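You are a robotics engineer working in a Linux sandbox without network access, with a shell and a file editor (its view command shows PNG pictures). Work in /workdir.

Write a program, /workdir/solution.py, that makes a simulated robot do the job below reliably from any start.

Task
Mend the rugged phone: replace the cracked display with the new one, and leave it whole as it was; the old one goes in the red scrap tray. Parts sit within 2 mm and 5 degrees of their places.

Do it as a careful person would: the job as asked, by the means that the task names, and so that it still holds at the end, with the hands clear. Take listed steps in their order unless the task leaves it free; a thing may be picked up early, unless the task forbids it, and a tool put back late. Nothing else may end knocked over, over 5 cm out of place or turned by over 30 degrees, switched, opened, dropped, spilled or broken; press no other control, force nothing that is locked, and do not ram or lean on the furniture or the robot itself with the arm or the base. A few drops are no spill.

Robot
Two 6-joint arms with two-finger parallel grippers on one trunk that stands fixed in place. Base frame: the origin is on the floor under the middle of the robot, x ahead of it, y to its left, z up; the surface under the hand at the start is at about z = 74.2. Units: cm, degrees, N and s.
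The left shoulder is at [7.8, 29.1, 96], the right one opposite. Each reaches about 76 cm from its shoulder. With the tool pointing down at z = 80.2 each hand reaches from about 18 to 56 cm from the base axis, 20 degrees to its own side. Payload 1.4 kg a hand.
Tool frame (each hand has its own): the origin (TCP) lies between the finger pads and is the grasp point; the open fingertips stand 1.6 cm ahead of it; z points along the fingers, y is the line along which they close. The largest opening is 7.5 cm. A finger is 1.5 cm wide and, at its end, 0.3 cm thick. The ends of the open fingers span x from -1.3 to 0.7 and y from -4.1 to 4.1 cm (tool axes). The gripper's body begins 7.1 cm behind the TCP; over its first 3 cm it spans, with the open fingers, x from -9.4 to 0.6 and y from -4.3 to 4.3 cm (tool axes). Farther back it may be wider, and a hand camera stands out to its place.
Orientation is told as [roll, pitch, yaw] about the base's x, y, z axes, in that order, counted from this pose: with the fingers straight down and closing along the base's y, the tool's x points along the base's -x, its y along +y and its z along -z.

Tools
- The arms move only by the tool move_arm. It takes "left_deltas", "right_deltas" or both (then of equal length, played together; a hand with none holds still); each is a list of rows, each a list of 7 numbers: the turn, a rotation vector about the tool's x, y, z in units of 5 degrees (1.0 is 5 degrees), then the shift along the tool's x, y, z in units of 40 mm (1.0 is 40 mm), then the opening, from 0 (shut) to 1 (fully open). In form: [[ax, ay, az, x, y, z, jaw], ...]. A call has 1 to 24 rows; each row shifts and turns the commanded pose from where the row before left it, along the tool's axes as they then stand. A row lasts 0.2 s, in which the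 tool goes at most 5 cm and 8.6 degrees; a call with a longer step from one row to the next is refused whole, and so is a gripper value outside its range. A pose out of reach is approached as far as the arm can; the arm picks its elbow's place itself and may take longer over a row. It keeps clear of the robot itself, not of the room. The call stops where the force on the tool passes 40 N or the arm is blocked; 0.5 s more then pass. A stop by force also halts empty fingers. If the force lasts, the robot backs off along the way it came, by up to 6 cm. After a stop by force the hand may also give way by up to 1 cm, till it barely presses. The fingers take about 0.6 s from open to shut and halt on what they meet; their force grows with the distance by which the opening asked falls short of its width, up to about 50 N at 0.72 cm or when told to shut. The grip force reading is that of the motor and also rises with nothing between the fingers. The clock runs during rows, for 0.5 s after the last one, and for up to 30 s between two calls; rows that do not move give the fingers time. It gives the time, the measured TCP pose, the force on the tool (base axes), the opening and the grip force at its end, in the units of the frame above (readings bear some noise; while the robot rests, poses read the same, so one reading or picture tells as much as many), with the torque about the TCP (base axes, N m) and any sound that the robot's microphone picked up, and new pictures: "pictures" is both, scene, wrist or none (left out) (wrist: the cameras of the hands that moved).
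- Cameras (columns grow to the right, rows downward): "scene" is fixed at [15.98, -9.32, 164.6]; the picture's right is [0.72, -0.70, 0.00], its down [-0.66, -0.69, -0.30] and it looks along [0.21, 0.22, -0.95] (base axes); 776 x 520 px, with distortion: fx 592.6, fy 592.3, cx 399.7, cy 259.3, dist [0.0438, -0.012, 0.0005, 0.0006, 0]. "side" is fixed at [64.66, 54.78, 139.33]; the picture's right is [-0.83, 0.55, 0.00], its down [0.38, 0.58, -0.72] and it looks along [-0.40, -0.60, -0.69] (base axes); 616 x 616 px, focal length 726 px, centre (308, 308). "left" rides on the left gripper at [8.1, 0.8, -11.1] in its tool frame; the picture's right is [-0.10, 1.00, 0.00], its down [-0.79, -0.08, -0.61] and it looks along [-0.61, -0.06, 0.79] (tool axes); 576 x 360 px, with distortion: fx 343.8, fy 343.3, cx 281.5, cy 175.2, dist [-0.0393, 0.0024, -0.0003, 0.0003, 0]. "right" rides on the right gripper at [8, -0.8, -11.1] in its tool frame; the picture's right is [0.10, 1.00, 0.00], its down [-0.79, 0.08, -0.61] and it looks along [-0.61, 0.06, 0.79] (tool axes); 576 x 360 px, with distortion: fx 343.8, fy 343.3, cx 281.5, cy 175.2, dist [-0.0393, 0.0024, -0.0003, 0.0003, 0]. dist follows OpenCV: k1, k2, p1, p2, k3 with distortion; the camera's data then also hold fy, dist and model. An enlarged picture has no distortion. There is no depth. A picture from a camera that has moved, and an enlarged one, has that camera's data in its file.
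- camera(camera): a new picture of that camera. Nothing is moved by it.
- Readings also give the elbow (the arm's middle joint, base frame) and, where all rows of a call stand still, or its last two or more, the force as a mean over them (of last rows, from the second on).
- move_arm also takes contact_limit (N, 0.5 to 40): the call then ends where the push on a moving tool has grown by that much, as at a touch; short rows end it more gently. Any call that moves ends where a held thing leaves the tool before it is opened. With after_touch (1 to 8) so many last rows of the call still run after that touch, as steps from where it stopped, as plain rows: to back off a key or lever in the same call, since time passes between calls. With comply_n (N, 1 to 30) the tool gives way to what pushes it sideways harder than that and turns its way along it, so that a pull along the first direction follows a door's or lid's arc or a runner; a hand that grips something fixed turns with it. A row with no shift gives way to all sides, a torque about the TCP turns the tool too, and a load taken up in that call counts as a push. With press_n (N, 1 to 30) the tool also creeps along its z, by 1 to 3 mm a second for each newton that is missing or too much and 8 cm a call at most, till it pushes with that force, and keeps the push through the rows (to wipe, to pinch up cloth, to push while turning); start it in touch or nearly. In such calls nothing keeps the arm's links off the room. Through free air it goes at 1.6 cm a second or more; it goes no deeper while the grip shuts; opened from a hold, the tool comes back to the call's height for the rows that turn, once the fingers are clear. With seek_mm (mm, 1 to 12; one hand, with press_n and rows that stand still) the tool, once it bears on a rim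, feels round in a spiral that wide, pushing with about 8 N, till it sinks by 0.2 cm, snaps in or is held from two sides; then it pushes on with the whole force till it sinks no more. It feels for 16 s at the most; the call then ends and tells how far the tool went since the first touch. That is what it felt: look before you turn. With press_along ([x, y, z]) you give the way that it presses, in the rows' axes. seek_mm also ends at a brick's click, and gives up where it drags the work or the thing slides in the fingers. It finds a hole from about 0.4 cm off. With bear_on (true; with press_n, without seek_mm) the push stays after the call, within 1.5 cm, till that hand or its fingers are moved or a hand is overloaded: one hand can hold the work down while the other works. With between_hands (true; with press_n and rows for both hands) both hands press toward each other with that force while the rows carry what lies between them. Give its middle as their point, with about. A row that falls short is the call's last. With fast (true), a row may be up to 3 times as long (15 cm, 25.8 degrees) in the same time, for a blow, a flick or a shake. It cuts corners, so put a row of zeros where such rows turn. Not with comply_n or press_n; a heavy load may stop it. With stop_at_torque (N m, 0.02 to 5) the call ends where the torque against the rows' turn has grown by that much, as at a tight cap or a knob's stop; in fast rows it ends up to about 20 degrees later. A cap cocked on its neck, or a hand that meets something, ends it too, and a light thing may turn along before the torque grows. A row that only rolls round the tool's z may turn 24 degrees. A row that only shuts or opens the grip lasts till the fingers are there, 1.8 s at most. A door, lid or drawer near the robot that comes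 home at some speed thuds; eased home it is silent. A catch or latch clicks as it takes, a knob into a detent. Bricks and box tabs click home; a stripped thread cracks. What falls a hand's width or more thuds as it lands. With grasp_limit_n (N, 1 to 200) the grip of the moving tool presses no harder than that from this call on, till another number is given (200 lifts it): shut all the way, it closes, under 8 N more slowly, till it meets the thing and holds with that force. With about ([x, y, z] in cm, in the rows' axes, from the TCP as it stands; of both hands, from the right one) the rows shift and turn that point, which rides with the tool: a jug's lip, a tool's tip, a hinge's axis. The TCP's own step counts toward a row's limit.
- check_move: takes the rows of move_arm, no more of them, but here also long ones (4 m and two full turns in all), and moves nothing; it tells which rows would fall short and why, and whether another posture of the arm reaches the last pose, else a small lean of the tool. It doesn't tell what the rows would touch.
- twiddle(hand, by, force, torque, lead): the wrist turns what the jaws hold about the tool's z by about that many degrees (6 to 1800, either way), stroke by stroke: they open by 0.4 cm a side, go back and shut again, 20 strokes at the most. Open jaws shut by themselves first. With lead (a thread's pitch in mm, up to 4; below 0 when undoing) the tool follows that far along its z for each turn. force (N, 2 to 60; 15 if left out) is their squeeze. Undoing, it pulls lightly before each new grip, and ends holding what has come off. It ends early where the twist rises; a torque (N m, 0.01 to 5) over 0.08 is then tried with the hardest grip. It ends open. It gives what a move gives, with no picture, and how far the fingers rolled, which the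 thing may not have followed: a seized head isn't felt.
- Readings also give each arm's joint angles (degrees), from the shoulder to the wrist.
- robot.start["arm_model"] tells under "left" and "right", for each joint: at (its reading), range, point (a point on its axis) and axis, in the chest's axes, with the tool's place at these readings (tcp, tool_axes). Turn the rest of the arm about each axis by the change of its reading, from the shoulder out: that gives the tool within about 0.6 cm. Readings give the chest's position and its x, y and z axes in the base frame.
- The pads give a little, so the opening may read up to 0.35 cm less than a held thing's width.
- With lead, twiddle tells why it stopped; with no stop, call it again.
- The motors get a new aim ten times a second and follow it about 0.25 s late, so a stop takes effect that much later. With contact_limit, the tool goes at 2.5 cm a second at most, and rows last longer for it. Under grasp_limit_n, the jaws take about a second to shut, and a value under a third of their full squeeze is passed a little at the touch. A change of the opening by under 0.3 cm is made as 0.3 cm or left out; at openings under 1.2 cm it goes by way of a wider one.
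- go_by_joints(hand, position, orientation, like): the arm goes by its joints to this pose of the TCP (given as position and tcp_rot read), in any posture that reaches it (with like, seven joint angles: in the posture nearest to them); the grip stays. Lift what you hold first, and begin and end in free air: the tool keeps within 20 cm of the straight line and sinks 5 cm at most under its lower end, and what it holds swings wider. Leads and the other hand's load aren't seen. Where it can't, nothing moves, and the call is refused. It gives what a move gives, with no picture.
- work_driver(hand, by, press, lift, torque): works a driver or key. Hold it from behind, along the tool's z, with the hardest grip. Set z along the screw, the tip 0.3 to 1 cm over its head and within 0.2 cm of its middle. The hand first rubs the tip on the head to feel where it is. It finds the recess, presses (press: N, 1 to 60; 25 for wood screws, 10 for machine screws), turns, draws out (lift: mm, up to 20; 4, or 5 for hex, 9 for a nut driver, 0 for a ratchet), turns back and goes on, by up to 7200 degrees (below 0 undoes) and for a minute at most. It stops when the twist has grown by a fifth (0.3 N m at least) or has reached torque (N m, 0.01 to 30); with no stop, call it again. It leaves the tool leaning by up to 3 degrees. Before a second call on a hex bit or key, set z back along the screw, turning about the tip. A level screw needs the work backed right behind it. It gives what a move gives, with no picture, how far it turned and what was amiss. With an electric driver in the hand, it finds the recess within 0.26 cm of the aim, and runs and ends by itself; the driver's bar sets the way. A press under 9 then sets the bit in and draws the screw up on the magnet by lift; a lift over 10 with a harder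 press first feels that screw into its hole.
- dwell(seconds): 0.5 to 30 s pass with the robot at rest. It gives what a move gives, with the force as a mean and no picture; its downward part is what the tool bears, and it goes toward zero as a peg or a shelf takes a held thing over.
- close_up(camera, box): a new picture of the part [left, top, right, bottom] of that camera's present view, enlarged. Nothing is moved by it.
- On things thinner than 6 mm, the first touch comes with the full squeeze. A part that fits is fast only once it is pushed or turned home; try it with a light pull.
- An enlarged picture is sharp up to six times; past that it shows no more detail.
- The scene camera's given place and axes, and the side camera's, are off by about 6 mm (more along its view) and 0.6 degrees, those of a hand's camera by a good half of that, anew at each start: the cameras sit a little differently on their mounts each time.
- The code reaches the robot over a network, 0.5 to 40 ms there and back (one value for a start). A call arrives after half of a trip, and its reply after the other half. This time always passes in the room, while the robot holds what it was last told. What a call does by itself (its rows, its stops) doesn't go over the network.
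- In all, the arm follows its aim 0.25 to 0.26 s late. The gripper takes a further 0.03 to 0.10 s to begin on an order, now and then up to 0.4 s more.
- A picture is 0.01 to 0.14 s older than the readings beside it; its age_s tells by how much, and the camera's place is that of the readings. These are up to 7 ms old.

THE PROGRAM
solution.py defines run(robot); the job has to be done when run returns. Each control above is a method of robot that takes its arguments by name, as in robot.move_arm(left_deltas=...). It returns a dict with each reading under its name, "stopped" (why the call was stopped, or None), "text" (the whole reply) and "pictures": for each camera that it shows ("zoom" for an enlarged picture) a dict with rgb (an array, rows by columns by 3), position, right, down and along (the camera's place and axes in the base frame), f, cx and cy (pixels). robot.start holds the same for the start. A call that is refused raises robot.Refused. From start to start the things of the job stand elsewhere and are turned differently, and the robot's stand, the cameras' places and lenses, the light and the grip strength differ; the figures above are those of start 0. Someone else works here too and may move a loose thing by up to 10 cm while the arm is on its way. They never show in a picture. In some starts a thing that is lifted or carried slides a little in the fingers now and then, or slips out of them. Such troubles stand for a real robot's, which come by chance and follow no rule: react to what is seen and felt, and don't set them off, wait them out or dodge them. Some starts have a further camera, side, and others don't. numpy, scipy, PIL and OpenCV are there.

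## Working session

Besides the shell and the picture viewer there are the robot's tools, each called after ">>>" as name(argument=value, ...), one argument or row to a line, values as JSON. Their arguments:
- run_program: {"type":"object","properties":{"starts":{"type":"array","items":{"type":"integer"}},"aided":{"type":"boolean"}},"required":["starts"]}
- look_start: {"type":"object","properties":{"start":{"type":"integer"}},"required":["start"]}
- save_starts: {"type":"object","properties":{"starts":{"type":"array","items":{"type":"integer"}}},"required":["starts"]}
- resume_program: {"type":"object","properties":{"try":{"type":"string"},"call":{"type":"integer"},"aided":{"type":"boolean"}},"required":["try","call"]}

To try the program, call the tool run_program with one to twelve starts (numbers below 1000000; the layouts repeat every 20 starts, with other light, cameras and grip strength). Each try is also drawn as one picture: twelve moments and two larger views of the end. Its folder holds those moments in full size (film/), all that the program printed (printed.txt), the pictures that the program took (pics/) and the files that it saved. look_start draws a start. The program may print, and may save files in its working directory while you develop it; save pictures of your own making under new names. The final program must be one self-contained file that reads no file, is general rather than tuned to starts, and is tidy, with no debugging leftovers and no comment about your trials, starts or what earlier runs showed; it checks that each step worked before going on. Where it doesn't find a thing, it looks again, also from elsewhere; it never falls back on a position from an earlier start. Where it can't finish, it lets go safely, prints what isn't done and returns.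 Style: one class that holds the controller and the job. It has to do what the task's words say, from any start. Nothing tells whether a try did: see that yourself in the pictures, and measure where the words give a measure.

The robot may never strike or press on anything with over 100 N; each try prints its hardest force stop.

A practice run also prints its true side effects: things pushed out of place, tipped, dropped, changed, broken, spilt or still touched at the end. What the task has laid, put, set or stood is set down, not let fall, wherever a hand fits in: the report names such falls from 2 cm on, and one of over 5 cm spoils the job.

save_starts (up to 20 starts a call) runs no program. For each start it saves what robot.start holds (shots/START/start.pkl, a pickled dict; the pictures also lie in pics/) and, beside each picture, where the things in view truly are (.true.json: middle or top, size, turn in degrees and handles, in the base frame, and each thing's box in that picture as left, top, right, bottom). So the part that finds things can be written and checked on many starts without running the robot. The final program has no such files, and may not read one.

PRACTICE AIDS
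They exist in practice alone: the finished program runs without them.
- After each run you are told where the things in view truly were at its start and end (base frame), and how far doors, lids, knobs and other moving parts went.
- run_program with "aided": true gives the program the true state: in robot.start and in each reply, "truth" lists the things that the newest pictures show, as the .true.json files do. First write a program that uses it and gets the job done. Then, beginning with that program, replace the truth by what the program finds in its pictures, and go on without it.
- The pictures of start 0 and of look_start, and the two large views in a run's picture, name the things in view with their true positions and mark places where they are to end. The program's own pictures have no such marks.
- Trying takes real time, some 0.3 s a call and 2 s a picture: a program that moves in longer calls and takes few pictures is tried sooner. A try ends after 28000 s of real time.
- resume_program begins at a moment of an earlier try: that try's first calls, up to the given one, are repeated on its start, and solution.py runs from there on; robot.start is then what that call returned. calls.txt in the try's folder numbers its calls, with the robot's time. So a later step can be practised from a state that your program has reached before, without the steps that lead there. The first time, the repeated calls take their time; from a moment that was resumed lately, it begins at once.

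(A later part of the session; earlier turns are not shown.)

>>> run_program(
  starts=[308,309,310,311,312,313,314,315,316,317,318,319],
)

```text
start 308: the program ran to its end; ended at 1006 s after 911 calls; force stops 0; side effects: none; picture: runs/090_start308/film.png
truly, at the start (base frame, cm): rugged phone body middle [38.0, 14.5, 76.3], turned -90.0 degrees; new display middle [39.9, 35.7, 75.5], turned -52.0 degrees; phone bezel middle [38.0, 14.5, 77.0], turned -90.0 degrees; orange bumper middle [44.6, 14.5, 77.1], turned -90.0 degrees; grey bumper middle [31.3, 14.5, 77.1], turned -90.0 degrees; cracked display middle [38.0, 14.5, 76.8], turned -90.0 degrees; scrap top [38.0, -8.0, 74.6], turned -90.0 degrees; red scrap tray middle [38.0, -8.0, 75.4], turned -90.0 degrees; leaflet middle [63.0, 27.2, 87.5], turned -97.0 degrees; purple cloth middle [36.8, -33.2, 75.5], its own corners [[40.0, -26.5, 74.2], [33.8, -31.9, 74.1], [31.2, -43.6, 74.1], [47.6, -32.1, 74.1]], 25% lying open
truly, at the end (base frame, cm): rugged phone body middle [38.0, 14.5, 76.3], turned -90.0 degrees; new display middle [38.0, 14.5, 76.8], turned -90.0 degrees; display bracket middle [44.0, 14.6, 76.9], turned -90.0 degrees; display bracket middle [32.0, 14.5, 76.9], turned -90.0 degrees; phone bezel middle [38.0, 14.5, 77.0], turned -90.0 degrees; orange bumper middle [44.7, 14.5, 77.1], turned -90.0 degrees; grey bumper middle [31.4, 14.5, 77.1], turned -90.0 degrees; cracked display middle [37.9, -7.9, 74.8], turned -90.0 degrees; scrap top [38.0, -8.0, 74.6], turned -90.0 degrees; purple cloth middle [36.8, -33.2, 75.5], its own corners [[40.0, -26.5, 74.2], [33.8, -31.9, 74.1], [31.2, -43.6, 74.1], [47.6, -32.1, 74.1]], 25% lying open; screen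 rest middle [38.3, 36.8, 74.7], turned -61.0 degrees; red scrap tray middle [38.0, -8.0, 75.4], turned -90.0 degrees; leaflet middle [63.0, 27.2, 87.5], turned -97.0 degrees
Trouble: stopped in row 8 (left hand): the held thing left the tool; the commanded pose is now the measured one.
Trouble: the fingers did not get hold of the new display.
Trouble: the fingers did not get hold of the new display.
The phone is mended.

start 309: the program ran to its end; ended at 730 s after 663 calls; force stops 0; side effects: none; picture: runs/090_start309/film.png
truly, at the start (base frame, cm): rugged phone body middle [38.0, 14.5, 76.3], turned -90.0 degrees; new display middle [35.7, 26.8, 75.5], turned -117.0 degrees; phone bezel middle [38.0, 14.5, 77.0], turned -90.0 degrees; orange bumper middle [44.6, 14.5, 77.1], turned -90.0 degrees; grey bumper middle [31.4, 14.5, 77.1], turned -90.0 degrees; cracked display middle [38.0, 14.5, 76.8], turned -90.0 degrees; scrap top [38.0, -8.0, 74.6], turned -90.0 degrees; screen rest middle [35.7, 26.8, 74.7], turned -120.0 degrees; red scrap tray middle [38.0, -8.0, 75.4], turned -90.0 degrees; leaflet middle [59.9, 18.2, 87.5], turned -87.0 degrees; purple cloth middle [36.8, -33.2, 75.5], its own corners [[40.0, -26.5, 74.2], [33.7, -31.9, 74.1], [31.2, -43.6, 74.1], [47.6, -32.1, 74.1]], 25% lying open
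truly, at the end (base frame, cm): rugged phone body middle [38.0, 14.5, 76.3], turned -90.0 degrees; new display middle [38.0, 14.5, 76.8], turned -90.0 degrees; display bracket middle [44.0, 14.5, 76.9], turned -90.0 degrees; phone bezel middle [38.0, 14.5, 77.0], turned -90.0 degrees; orange bumper middle [44.7, 14.5, 77.1], turned -91.0 degrees; grey bumper middle [31.4, 14.5, 77.1], turned -90.0 degrees; cracked display middle [38.3, -7.7, 74.8], turned -90.0 degrees; scrap top [38.0, -8.0, 74.6], turned -90.0 degrees; purple cloth middle [36.8, -33.2, 75.5], its own corners [[40.0, -26.5, 74.2], [33.7, -31.9, 74.1], [31.2, -43.6, 74.1], [47.6, -32.1, 74.1]], 25% lying open; screen rest middle [35.7, 26.8, 74.7], turned -120.0 degrees; red scrap tray middle [38.0, -8.0, 75.4], turned -90.0 degrees; leaflet middle [60.2, 18.2, 87.5], turned -87.0 degrees
Trouble: the bezel was not where it had been.
The phone is mended.

start 310: the program ran to its end; ended at 795 s after 732 calls; force stops 0; side effects: none; picture: runs/090_start310/film.png
truly, at the start (base frame, cm): rugged phone body middle [43.0, 4.5, 76.3], turned -90.0 degrees; new display middle [46.6, 19.2, 75.5], turned -111.0 degrees; phone bezel middle [43.0, 4.5, 77.0], turned -90.0 degrees; orange bumper middle [49.6, 4.5, 77.1], turned -90.0 degrees; grey bumper middle [36.4, 4.5, 77.1], turned -90.0 degrees; cracked display middle [43.0, 4.5, 76.8], turned -90.0 degrees; scrap top [43.0, -18.0, 74.6], turned -90.0 degrees; red scrap tray middle [43.0, -18.0, 75.4], turned -90.0 degrees; screen rest middle [46.6, 19.2, 74.7], turned -114.0 degrees
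truly, at the end (base frame, cm): rugged phone body middle [43.0, 4.5, 76.3], turned -90.0 degrees; new display middle [43.0, 4.6, 76.8], turned -90.0 degrees; display bracket middle [49.0, 4.5, 76.9], turned -90.0 degrees; phone bezel middle [43.0, 4.5, 77.0], turned -90.0 degrees; orange bumper middle [49.7, 4.5, 77.1], turned -90.0 degrees; grey bumper middle [36.4, 4.5, 77.1], turned -91.0 degrees; cracked display middle [43.6, -18.1, 74.8], turned -90.0 degrees; scrap top [43.0, -18.0, 74.6], turned -90.0 degrees; purple cloth middle [41.8, -43.2, 75.5], its own corners [[45.0, -36.5, 74.2], [38.7, -41.9, 74.1], [36.2, -53.6, 74.1], [52.6, -42.1, 74.1]], 25% lying open; red scrap tray middle [43.0, -18.0, 75.4], turned -90.0 degrees; screen rest middle [46.6, 19.2, 74.7], turned -114.0 degrees
Trouble: stopped in row 5 (left hand): the held thing left the tool; the commanded pose is now the measured one.
Trouble: the bezel was not where it had been.
Trouble: stopped in row 13 (left hand): the held thing left the tool; the commanded pose is now the measured one.
The phone is mended.

start 311: the program ran to its end; ended at 892 s after 741 calls; force stops 0; side effects: none; picture: runs/090_start311/film.png
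truly, at the start (base frame, cm): rugged phone body middle [43.0, 9.5, 76.3], turned -90.0 degrees; new display middle [51.0, 28.5, 75.5], turned -51.0 degrees; phone bezel middle [43.0, 9.5, 77.0], turned -90.0 degrees; orange bumper middle [49.6, 9.5, 77.1], turned -90.0 degrees; grey bumper middle [36.3, 9.5, 77.1], turned -90.0 degrees; cracked display middle [43.0, 9.5, 76.8], turned -90.0 degrees; scrap top [43.0, -13.0, 74.6], turned -90.0 degrees; red scrap tray middle [43.0, -13.0, 75.4], turned -90.0 degrees; screen rest middle [51.0, 28.5, 74.7], turned -54.0 degrees; leaflet middle [66.0, -3.3, 87.5], turned -97.0 degrees; purple cloth middle [41.8, -38.2, 75.5], its own corners [[45.0, -31.5, 74.2], [38.8, -36.9, 74.1], [36.2, -48.6, 74.1], [52.6, -37.1, 74.1]], 25% lying open
truly, at the end (base frame, cm): rugged phone body middle [43.0, 9.5, 76.3], turned -90.0 degrees; new display middle [43.0, 9.5, 76.8], turned -90.0 degrees; display bracket middle [48.9, 9.6, 76.9], turned -90.0 degrees; phone bezel middle [43.0, 9.5, 77.0], turned -89.0 degrees; orange bumper middle [49.6, 9.6, 77.1], turned -89.0 degrees; grey bumper middle [36.3, 9.5, 77.1], turned -90.0 degrees; cracked display middle [42.8, -13.0, 74.8], turned -90.0 degrees; scrap top [43.0, -13.0, 74.6], turned -90.0 degrees; purple cloth middle [41.8, -38.2, 75.5], its own corners [[45.0, -31.5, 74.2], [38.8, -36.9, 74.1], [36.2, -48.6, 74.1], [52.6, -37.1, 74.1]], 25% lying open; screen rest middle [51.0, 28.5, 74.7], turned -54.0 degrees; red scrap tray middle [43.0, -13.0, 75.4], turned -90.0 degrees
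Trouble: the far bracket was not where it had been.
Trouble: the far bracket is nowhere to be seen.
The phone is mended.

start 312: the program ran to its end; ended at 749 s after 645 calls; force stops 0; side effects: none; picture: runs/090_start312/film.png
truly, at the start (base frame, cm): rugged phone body middle [48.0, 14.5, 76.3], turned -90.0 degrees; new display middle [35.9, 26.8, 75.5], turned -120.0 degrees; phone bezel middle [48.0, 14.5, 77.0], turned -90.0 degrees; orange bumper middle [54.6, 14.5, 77.1], turned -90.0 degrees; grey bumper middle [41.4, 14.5, 77.1], turned -90.0 degrees; cracked display middle [48.0, 14.5, 76.8], turned -90.0 degrees; scrap top [48.0, -8.0, 74.6], turned -90.0 degrees; screen rest middle [35.9, 26.8, 74.7], turned -123.0 degrees; red scrap tray middle [48.0, -8.0, 75.4], turned -90.0 degrees; purple cloth middle [46.8, -33.2, 75.5], its own corners [[50.0, -26.5, 74.2], [43.7, -31.9, 74.1], [41.2, -43.6, 74.1], [57.6, -32.1, 74.1]], 25% lying open
truly, at the end (base frame, cm): rugged phone body middle [48.0, 14.5, 76.3], turned -90.0 degrees; new display middle [48.0, 14.5, 76.8], turned -90.0 degrees; display bracket middle [54.0, 14.6, 76.9], turned -90.0 degrees; phone bezel middle [48.0, 14.5, 77.0], turned -90.0 degrees; orange bumper middle [54.7, 14.5, 77.1], turned -91.0 degrees; grey bumper middle [41.4, 14.5, 77.1], turned -90.0 degrees; cracked display middle [48.3, -8.1, 74.8], turned -90.0 degrees; scrap top [48.0, -8.0, 74.6], turned -90.0 degrees; screen rest middle [36.0, 26.8, 74.7], turned -123.0 degrees; purple cloth middle [46.8, -33.2, 75.5], its own corners [[50.0, -26.5, 74.2], [43.7, -31.9, 74.1], [41.2, -43.6, 74.1], [57.6, -32.1, 74.1]], 25% lying open; red scrap tray middle [48.0, -8.0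, 75.4], turned -90.0 degrees
Trouble: stopped in row 4 (left hand): the held thing left the tool; the commanded pose is now the measured one.
The phone is mended.

start 313: the program ran to its end; ended at 708 s after 625 calls; force stops 0; side effects: none; picture: runs/090_start313/film.png
truly, at the start (base frame, cm): rugged phone body middle [43.0, 19.5, 76.3], turned -90.0 degrees; new display middle [32.9, 32.8, 75.5], turned -74.0 degrees; phone bezel middle [43.0, 19.5, 77.0], turned -90.0 degrees; orange bumper middle [49.6, 19.5, 77.1], turned -90.0 degrees; grey bumper middle [36.4, 19.5, 77.1], turned -90.0 degrees; cracked display middle [43.0, 19.5, 76.8], turned -90.0 degrees; scrap top [43.0, -3.0, 74.6], turned -90.0 degrees; screen rest middle [32.9, 32.8, 74.7], turned -77.0 degrees; red scrap tray middle [43.0, -3.0, 75.4], turned -90.0 degrees; purple cloth middle [41.8, -28.2, 75.5], its own corners [[45.0, -21.5, 74.2], [38.7, -26.9, 74.1], [36.2, -38.6, 74.1], [52.6, -27.1, 74.1]], 25% lying open; leaflet middle [69.6, 17.5, 87.5], turned -76.0 degrees
truly, at the end (base frame, cm): rugged phone body middle [43.0, 19.5, 76.3], turned -90.0 degrees; new display middle [42.9, 19.4, 76.8], turned -90.0 degrees; display bracket middle [49.0, 19.5, 76.9], turned -89.0 degrees; display bracket middle [37.0, 19.5, 76.9], turned -91.0 degrees; phone bezel middle [43.0, 19.5, 76.9], turned -90.0 degrees; orange bumper middle [49.7, 19.5, 77.1], turned -89.0 degrees; grey bumper middle [36.3, 19.5, 77.1], turned -89.0 degrees; cracked display middle [43.4, -2.8, 74.8], turned -90.0 degrees; scrap top [43.0, -3.0, 74.6], turned -90.0 degrees; screen rest middle [32.9, 32.8, 74.7], turned -77.0 degrees; purple cloth middle [41.8, -28.2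, 75.5], its own corners [[45.0, -21.5, 74.2], [38.7, -26.9, 74.1], [36.2, -38.6, 74.1], [52.6, -27.1, 74.1]], 25% lying open; red scrap tray middle [43.0, -3.0, 75.4], turned -90.0 degrees
The phone is mended.

start 314: the program ran to its end; ended at 685 s after 586 calls; force stops 0; side effects: none; picture: runs/090_start314/film.png
truly, at the start (base frame, cm): rugged phone body middle [43.0, 9.5, 76.3], turned -90.0 degrees; new display middle [45.7, 27.4, 75.5], turned -77.0 degrees; phone bezel middle [43.0, 9.5, 77.0], turned -90.0 degrees; orange bumper middle [49.6, 9.5, 77.1], turned -90.0 degrees; grey bumper middle [36.3, 9.5, 77.1], turned -90.0 degrees; cracked display middle [43.0, 9.5, 76.8], turned -90.0 degrees; scrap top [43.0, -13.0, 74.6], turned -90.0 degrees; screen rest middle [45.7, 27.4, 74.7], turned -80.0 degrees; red scrap tray middle [43.0, -13.0, 75.4], turned -90.0 degrees; purple cloth middle [41.8, -38.2, 75.5], its own corners [[45.0, -31.5, 74.2], [38.8, -36.9, 74.1], [36.2, -48.6, 74.1], [52.6, -37.1, 74.1]], 25% lying open; leaflet middle [74.0, 2.2, 87.5], turned -101.0 degrees
truly, at the end (base frame, cm): rugged phone body middle [43.0, 9.5, 76.3], turned -90.0 degrees; new display middle [43.0, 9.5, 76.8], turned -90.0 degrees; display bracket middle [49.0, 9.6, 76.9], turned -90.0 degrees; phone bezel middle [43.0, 9.5, 77.0], turned -90.0 degrees; orange bumper middle [49.7, 9.5, 77.1], turned -88.0 degrees; grey bumper middle [36.4, 9.5, 77.1], turned -90.0 degrees; cracked display middle [43.0, -13.2, 74.8], turned -91.0 degrees; scrap top [43.1, -13.0, 74.6], turned -90.0 degrees; purple cloth middle [41.8, -38.2, 75.5], its own corners [[45.0, -31.5, 74.2], [38.8, -36.9, 74.1], [36.2, -48.6, 74.1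], [52.6, -37.1, 74.1]], 25% lying open; screen rest middle [45.7, 27.4, 74.7], turned -80.0 degrees; red scrap tray middle [43.1, -13.0, 75.4], turned -90.0 degrees
Trouble: stopped in row 4 (right hand): the held thing left the tool; the commanded pose is now the measured one.
The phone is mended.

start 315: the program ran to its end; ended at 658 s after 539 calls; force stops 0; side effects: none; picture: runs/090_start315/film.png
truly, at the start (base frame, cm): rugged phone body middle [38.0, 4.5, 76.3], turned -90.0 degrees; new display middle [38.8, 16.9, 75.5], turned -63.0 degrees; phone bezel middle [38.0, 4.5, 77.0], turned -90.0 degrees; orange bumper middle [44.6, 4.5, 77.1], turned -90.0 degrees; grey bumper middle [31.4, 4.5, 77.1], turned -90.0 degrees; cracked display middle [38.0, 4.5, 76.8], turned -90.0 degrees; scrap top [38.0, -18.0, 74.6], turned -90.0 degrees; red scrap tray middle [38.0, -18.0, 75.4], turned -90.0 degrees; purple cloth middle [36.8, -43.2, 75.5], its own corners [[40.0, -36.5, 74.2], [33.7, -41.9, 74.1], [31.2, -53.6, 74.1], [47.6, -42.1, 74.1]], 25% lying open; leaflet middle [69.7, 0.6, 87.5], turned -88.0 degrees
truly, at the end (base frame, cm): rugged phone body middle [38.0, 4.5, 76.3], turned -90.0 degrees; new display middle [38.0, 4.5, 76.8], turned -90.0 degrees; display bracket middle [44.0, 4.6, 76.9], turned -89.0 degrees; display bracket middle [31.9, 4.5, 76.9], turned -90.0 degrees; phone bezel middle [38.0, 4.5, 77.0], turned -89.0 degrees; orange bumper middle [44.6, 4.5, 77.1], turned -89.0 degrees; grey bumper middle [31.3, 4.5, 77.1], turned -90.0 degrees; cracked display middle [37.8, -18.2, 74.8], turned -90.0 degrees; scrap top [38.0, -18.0, 74.6], turned -90.0 degrees; purple cloth middle [36.8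, -43.2, 75.5], its own corners [[40.0, -36.5, 74.2], [33.7, -41.9, 74.1], [31.2, -53.6, 74.1], [47.6, -42.1, 74.1]], 25% lying open; red scrap tray middle [38.0, -18.0, 75.4], turned -90.0 degrees; screen rest middle [38.8, 16.9, 74.7], turned -66.0 degrees
The phone is mended.

start 316: the program ran to its end; ended at 651 s after 556 calls; force stops 0; side effects: none; picture: runs/090_start316/film.png
truly, at the start (base frame, cm): rugged phone body middle [38.0, 9.5, 76.3], turned -90.0 degrees; new display middle [38.7, 29.2, 75.5], turned -49.0 degrees; phone bezel middle [38.0, 9.5, 77.0], turned -90.0 degrees; orange bumper middle [44.6, 9.5, 77.1], turned -90.0 degrees; grey bumper middle [31.4, 9.5, 77.1], turned -90.0 degrees; cracked display middle [38.0, 9.5, 76.8], turned -90.0 degrees; scrap top [38.0, -13.0, 74.6], turned -90.0 degrees; screen rest middle [38.7, 29.2, 74.7], turned -52.0 degrees; red scrap tray middle [38.0, -13.0, 75.4], turned -90.0 degrees; leaflet middle [63.3, -1.5, 87.5], turned -99.0 degrees; purple cloth middle [36.8, -38.2, 75.5], its own corners [[40.0, -31.5, 74.2], [33.7, -36.9, 74.1], [31.2, -48.6, 74.1], [47.6, -37.1, 74.1]], 25% lying open
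truly, at the end (base frame, cm): rugged phone body middle [38.0, 9.5, 76.3], turned -90.0 degrees; new display middle [38.0, 9.5, 76.8], turned -90.0 degrees; display bracket middle [44.0, 9.5, 76.9], turned -91.0 degrees; phone bezel middle [38.0, 9.5, 77.0], turned -90.0 degrees; orange bumper middle [44.7, 9.5, 77.1], turned -89.0 degrees; grey bumper middle [31.4, 9.5, 77.1], turned -90.0 degrees; cracked display middle [38.1, -13.2, 74.8], turned -90.0 degrees; scrap top [38.0, -13.0, 74.6], turned -90.0 degrees; purple cloth middle [36.8, -38.2, 75.5], its own corners [[40.0, -31.5, 74.2], [33.7, -36.9, 74.1], [31.2, -48.6, 74.1], [47.6, -37.1, 74.1]], 25% lying open; screen rest middle [38.7, 29.2, 74.7], turned -52.0 degrees; red scrap tray middle [38.0, -13.0, 75.4], turned -90.0 degrees
The phone is mended.

start 317: the program ran to its end; ended at 769 s after 681 calls; force stops 0; side effects: none; picture: runs/090_start317/film.png
truly, at the start (base frame, cm): rugged phone body middle [43.0, 9.5, 76.3], turned -90.0 degrees; new display middle [44.5, 28.4, 75.5], turned -79.0 degrees; phone bezel middle [43.0, 9.5, 77.0], turned -90.0 degrees; orange bumper middle [49.6, 9.5, 77.1], turned -90.0 degrees; grey bumper middle [36.4, 9.5, 77.1], turned -90.0 degrees; cracked display middle [43.0, 9.5, 76.8], turned -90.0 degrees; scrap top [43.0, -13.0, 74.6], turned -90.0 degrees; screen rest middle [44.5, 28.4, 74.7], turned -82.0 degrees; red scrap tray middle [43.0, -13.0, 75.4], turned -90.0 degrees; leaflet middle [69.3, 16.0, 87.5], turned -90.0 degrees; purple cloth middle [41.8, -38.2, 75.5], its own corners [[45.0, -31.5, 74.2], [38.7, -36.9, 74.1], [36.2, -48.6, 74.1], [52.6, -37.1, 74.1]], 25% lying open
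truly, at the end (base frame, cm): rugged phone body middle [43.0, 9.5, 76.3], turned -90.0 degrees; new display middle [43.0, 9.5, 76.8], turned -90.0 degrees; display bracket middle [49.0, 9.4, 76.9], turned -90.0 degrees; phone bezel middle [43.0, 9.5, 77.0], turned -90.0 degrees; orange bumper middle [49.6, 9.5, 77.1], turned -89.0 degrees; grey bumper middle [36.3, 9.5, 77.1], turned -89.0 degrees; cracked display middle [43.0, -13.1, 74.8], turned -88.0 degrees; scrap top [43.0, -13.0, 74.6], turned -90.0 degrees; purple cloth middle [41.8, -38.2, 75.5], its own corners [[45.0, -31.5, 74.2], [38.7, -36.9, 74.1], [36.2, -48.6, 74.1], [52.6, -37.1, 74.1]], 25% lying open; screen rest middle [44.5, 28.4, 74.7], turned -82.0 degrees; red scrap tray middle [43.0, -13.0, 75.4], turned -90.0 degrees
Trouble: stopped in row 3 (right hand): the held thing left the tool; the commanded pose is now the measured one.
Trouble: stopped in row 4 (right hand): the held thing left the tool; the commanded pose is now the measured one.
The phone is mended.

start 318: the program ran to its end; ended at 728 s after 650 calls; force stops 0; side effects: none; picture: runs/090_start318/film.png
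truly, at the start (base frame, cm): rugged phone body middle [38.0, 4.5, 76.3], turned -90.0 degrees; new display middle [27.8, 15.9, 75.5], turned -53.0 degrees; phone bezel middle [38.0, 4.5, 77.0], turned -90.0 degrees; orange bumper middle [44.6, 4.5, 77.1], turned -90.0 degrees; grey bumper middle [31.4, 4.5, 77.1], turned -90.0 degrees; cracked display middle [38.0, 4.5, 76.8], turned -90.0 degrees; scrap top [38.0, -18.0, 74.6], turned -90.0 degrees; screen rest middle [27.8, 15.9, 74.7], turned -56.0 degrees; red scrap tray middle [38.0, -18.0, 75.4], turned -90.0 degrees; leaflet middle [59.9, 3.2, 87.5], turned -88.0 degrees; purple cloth middle [36.8, -43.2, 75.5], its own corners [[40.0, -36.5, 74.2], [33.7, -41.9, 74.1], [31.2, -53.6, 74.1], [47.6, -42.1, 74.1]], 25% lying open
truly, at the end (base frame, cm): rugged phone body middle [38.0, 4.5, 76.3], turned -90.0 degrees; new display middle [37.9, 4.5, 76.8], turned -90.0 degrees; display bracket middle [43.9, 4.6, 76.9], turned -90.0 degrees; phone bezel middle [38.0, 4.5, 77.0], turned -90.0 degrees; orange bumper middle [44.6, 4.5, 77.1], turned -89.0 degrees; grey bumper middle [31.3, 4.5, 77.1], turned -90.0 degrees; cracked display middle [38.4, -18.2, 74.8], turned -90.0 degrees; scrap top [38.0, -18.0, 74.6], turned -90.0 degrees; purple cloth middle [36.8, -43.2, 75.5], its own corners [[40.0, -36.5, 74.2], [33.7, -41.9, 74.1], [31.2, -53.6, 74.1], [47.6, -42.1, 74.1]], 25% lying open; red scrap tray middle [38.0, -18.0, 75.4], turned -90.0 degrees; screen rest middle [27.8, 15.9, 74.7], turned -56.0 degrees
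Trouble: stopped in row 8 (right hand): the held thing left the tool; the commanded pose is now the measured one.
Trouble: stopped in row 5 (left hand): the held thing left the tool; the commanded pose is now the measured one.
The phone is mended.

start 319: the program ran to its end; ended at 826 s after 824 calls; force stops 0; side effects: none; picture: runs/090_start319/film.png
truly, at the start (base frame, cm): rugged phone body middle [43.0, -0.5, 76.3], turned -90.0 degrees; new display middle [44.5, 12.2, 75.5], turned -101.0 degrees; phone bezel middle [43.0, -0.5, 77.0], turned -90.0 degrees; orange bumper middle [49.6, -0.5, 77.1], turned -90.0 degrees; grey bumper middle [36.4, -0.5, 77.1], turned -90.0 degrees; cracked display middle [43.0, -0.5, 76.8], turned -90.0 degrees; scrap top [43.0, -23.0, 74.6], turned -90.0 degrees; red scrap tray middle [43.0, -23.0, 75.4], turned -90.0 degrees; leaflet middle [64.8, -8.1, 87.5], turned -94.0 degrees; purple cloth middle [41.8, -48.2, 75.5], its own corners [[45.0, -41.5, 74.2], [38.7, -46.9, 74.1], [36.2, -58.6, 74.1], [52.6, -47.1, 74.1]], 25% lying open; screen rest middle [44.5, 12.2, 74.7], turned -104.0 degrees
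truly, at the end (base frame, cm): rugged phone body middle [43.0, -0.5, 76.3], turned -90.0 degrees; new display middle [43.0, -0.5, 76.8], turned -90.0 degrees; display bracket middle [49.0, -0.4, 76.9], turned -90.0 degrees; display bracket middle [37.1, -0.5, 76.9], turned -89.0 degrees; phone bezel middle [43.0, -0.5, 77.0], turned -90.0 degrees; orange bumper middle [49.7, -0.5, 77.1], turned -89.0 degrees; grey bumper middle [36.4, -0.5, 77.1], turned -90.0 degrees; cracked display middle [43.2, -23.1, 74.8], turned -90.0 degrees; scrap top [43.0, -23.0, 74.6], turned -90.0 degrees; purple cloth middle [41.8, -48.2, 75.5], its own corners [[45.0, -41.5, 74.2], [38.7, -46.9, 74.1], [36.2, -58.6, 74.1], [52.6, -47.1, 74.1]], 25% lying open; red scrap tray middle [43.0, -23.0, 75.4], turned -90.0 degrees; screen rest middle [44.5, 12.2, 74.7], turned -104.0 degrees
Trouble: the fingers did not get hold of the far bracket.
Trouble: the near bracket was not where it had been.
The phone is mended.
```

```bash
cd /workdir; ls -la solution.py; wc -l solution.py; cat dev/p1.py dev/p2.py | diff - solution.py && echo same; python3 -m py_compile solution.py && echo ok; ls runs | tail -15
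```

```text
-rw-r--r-- 1 agent agent 102676 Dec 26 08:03 solution.py
1970 solution.py
same
ok
088_start238
089_start179
089_start199
090_start308
090_start309
090_start310
090_start311
090_start312
090_start313
090_start314
090_start315
090_start316
090_start317
090_start318
090_start319
```

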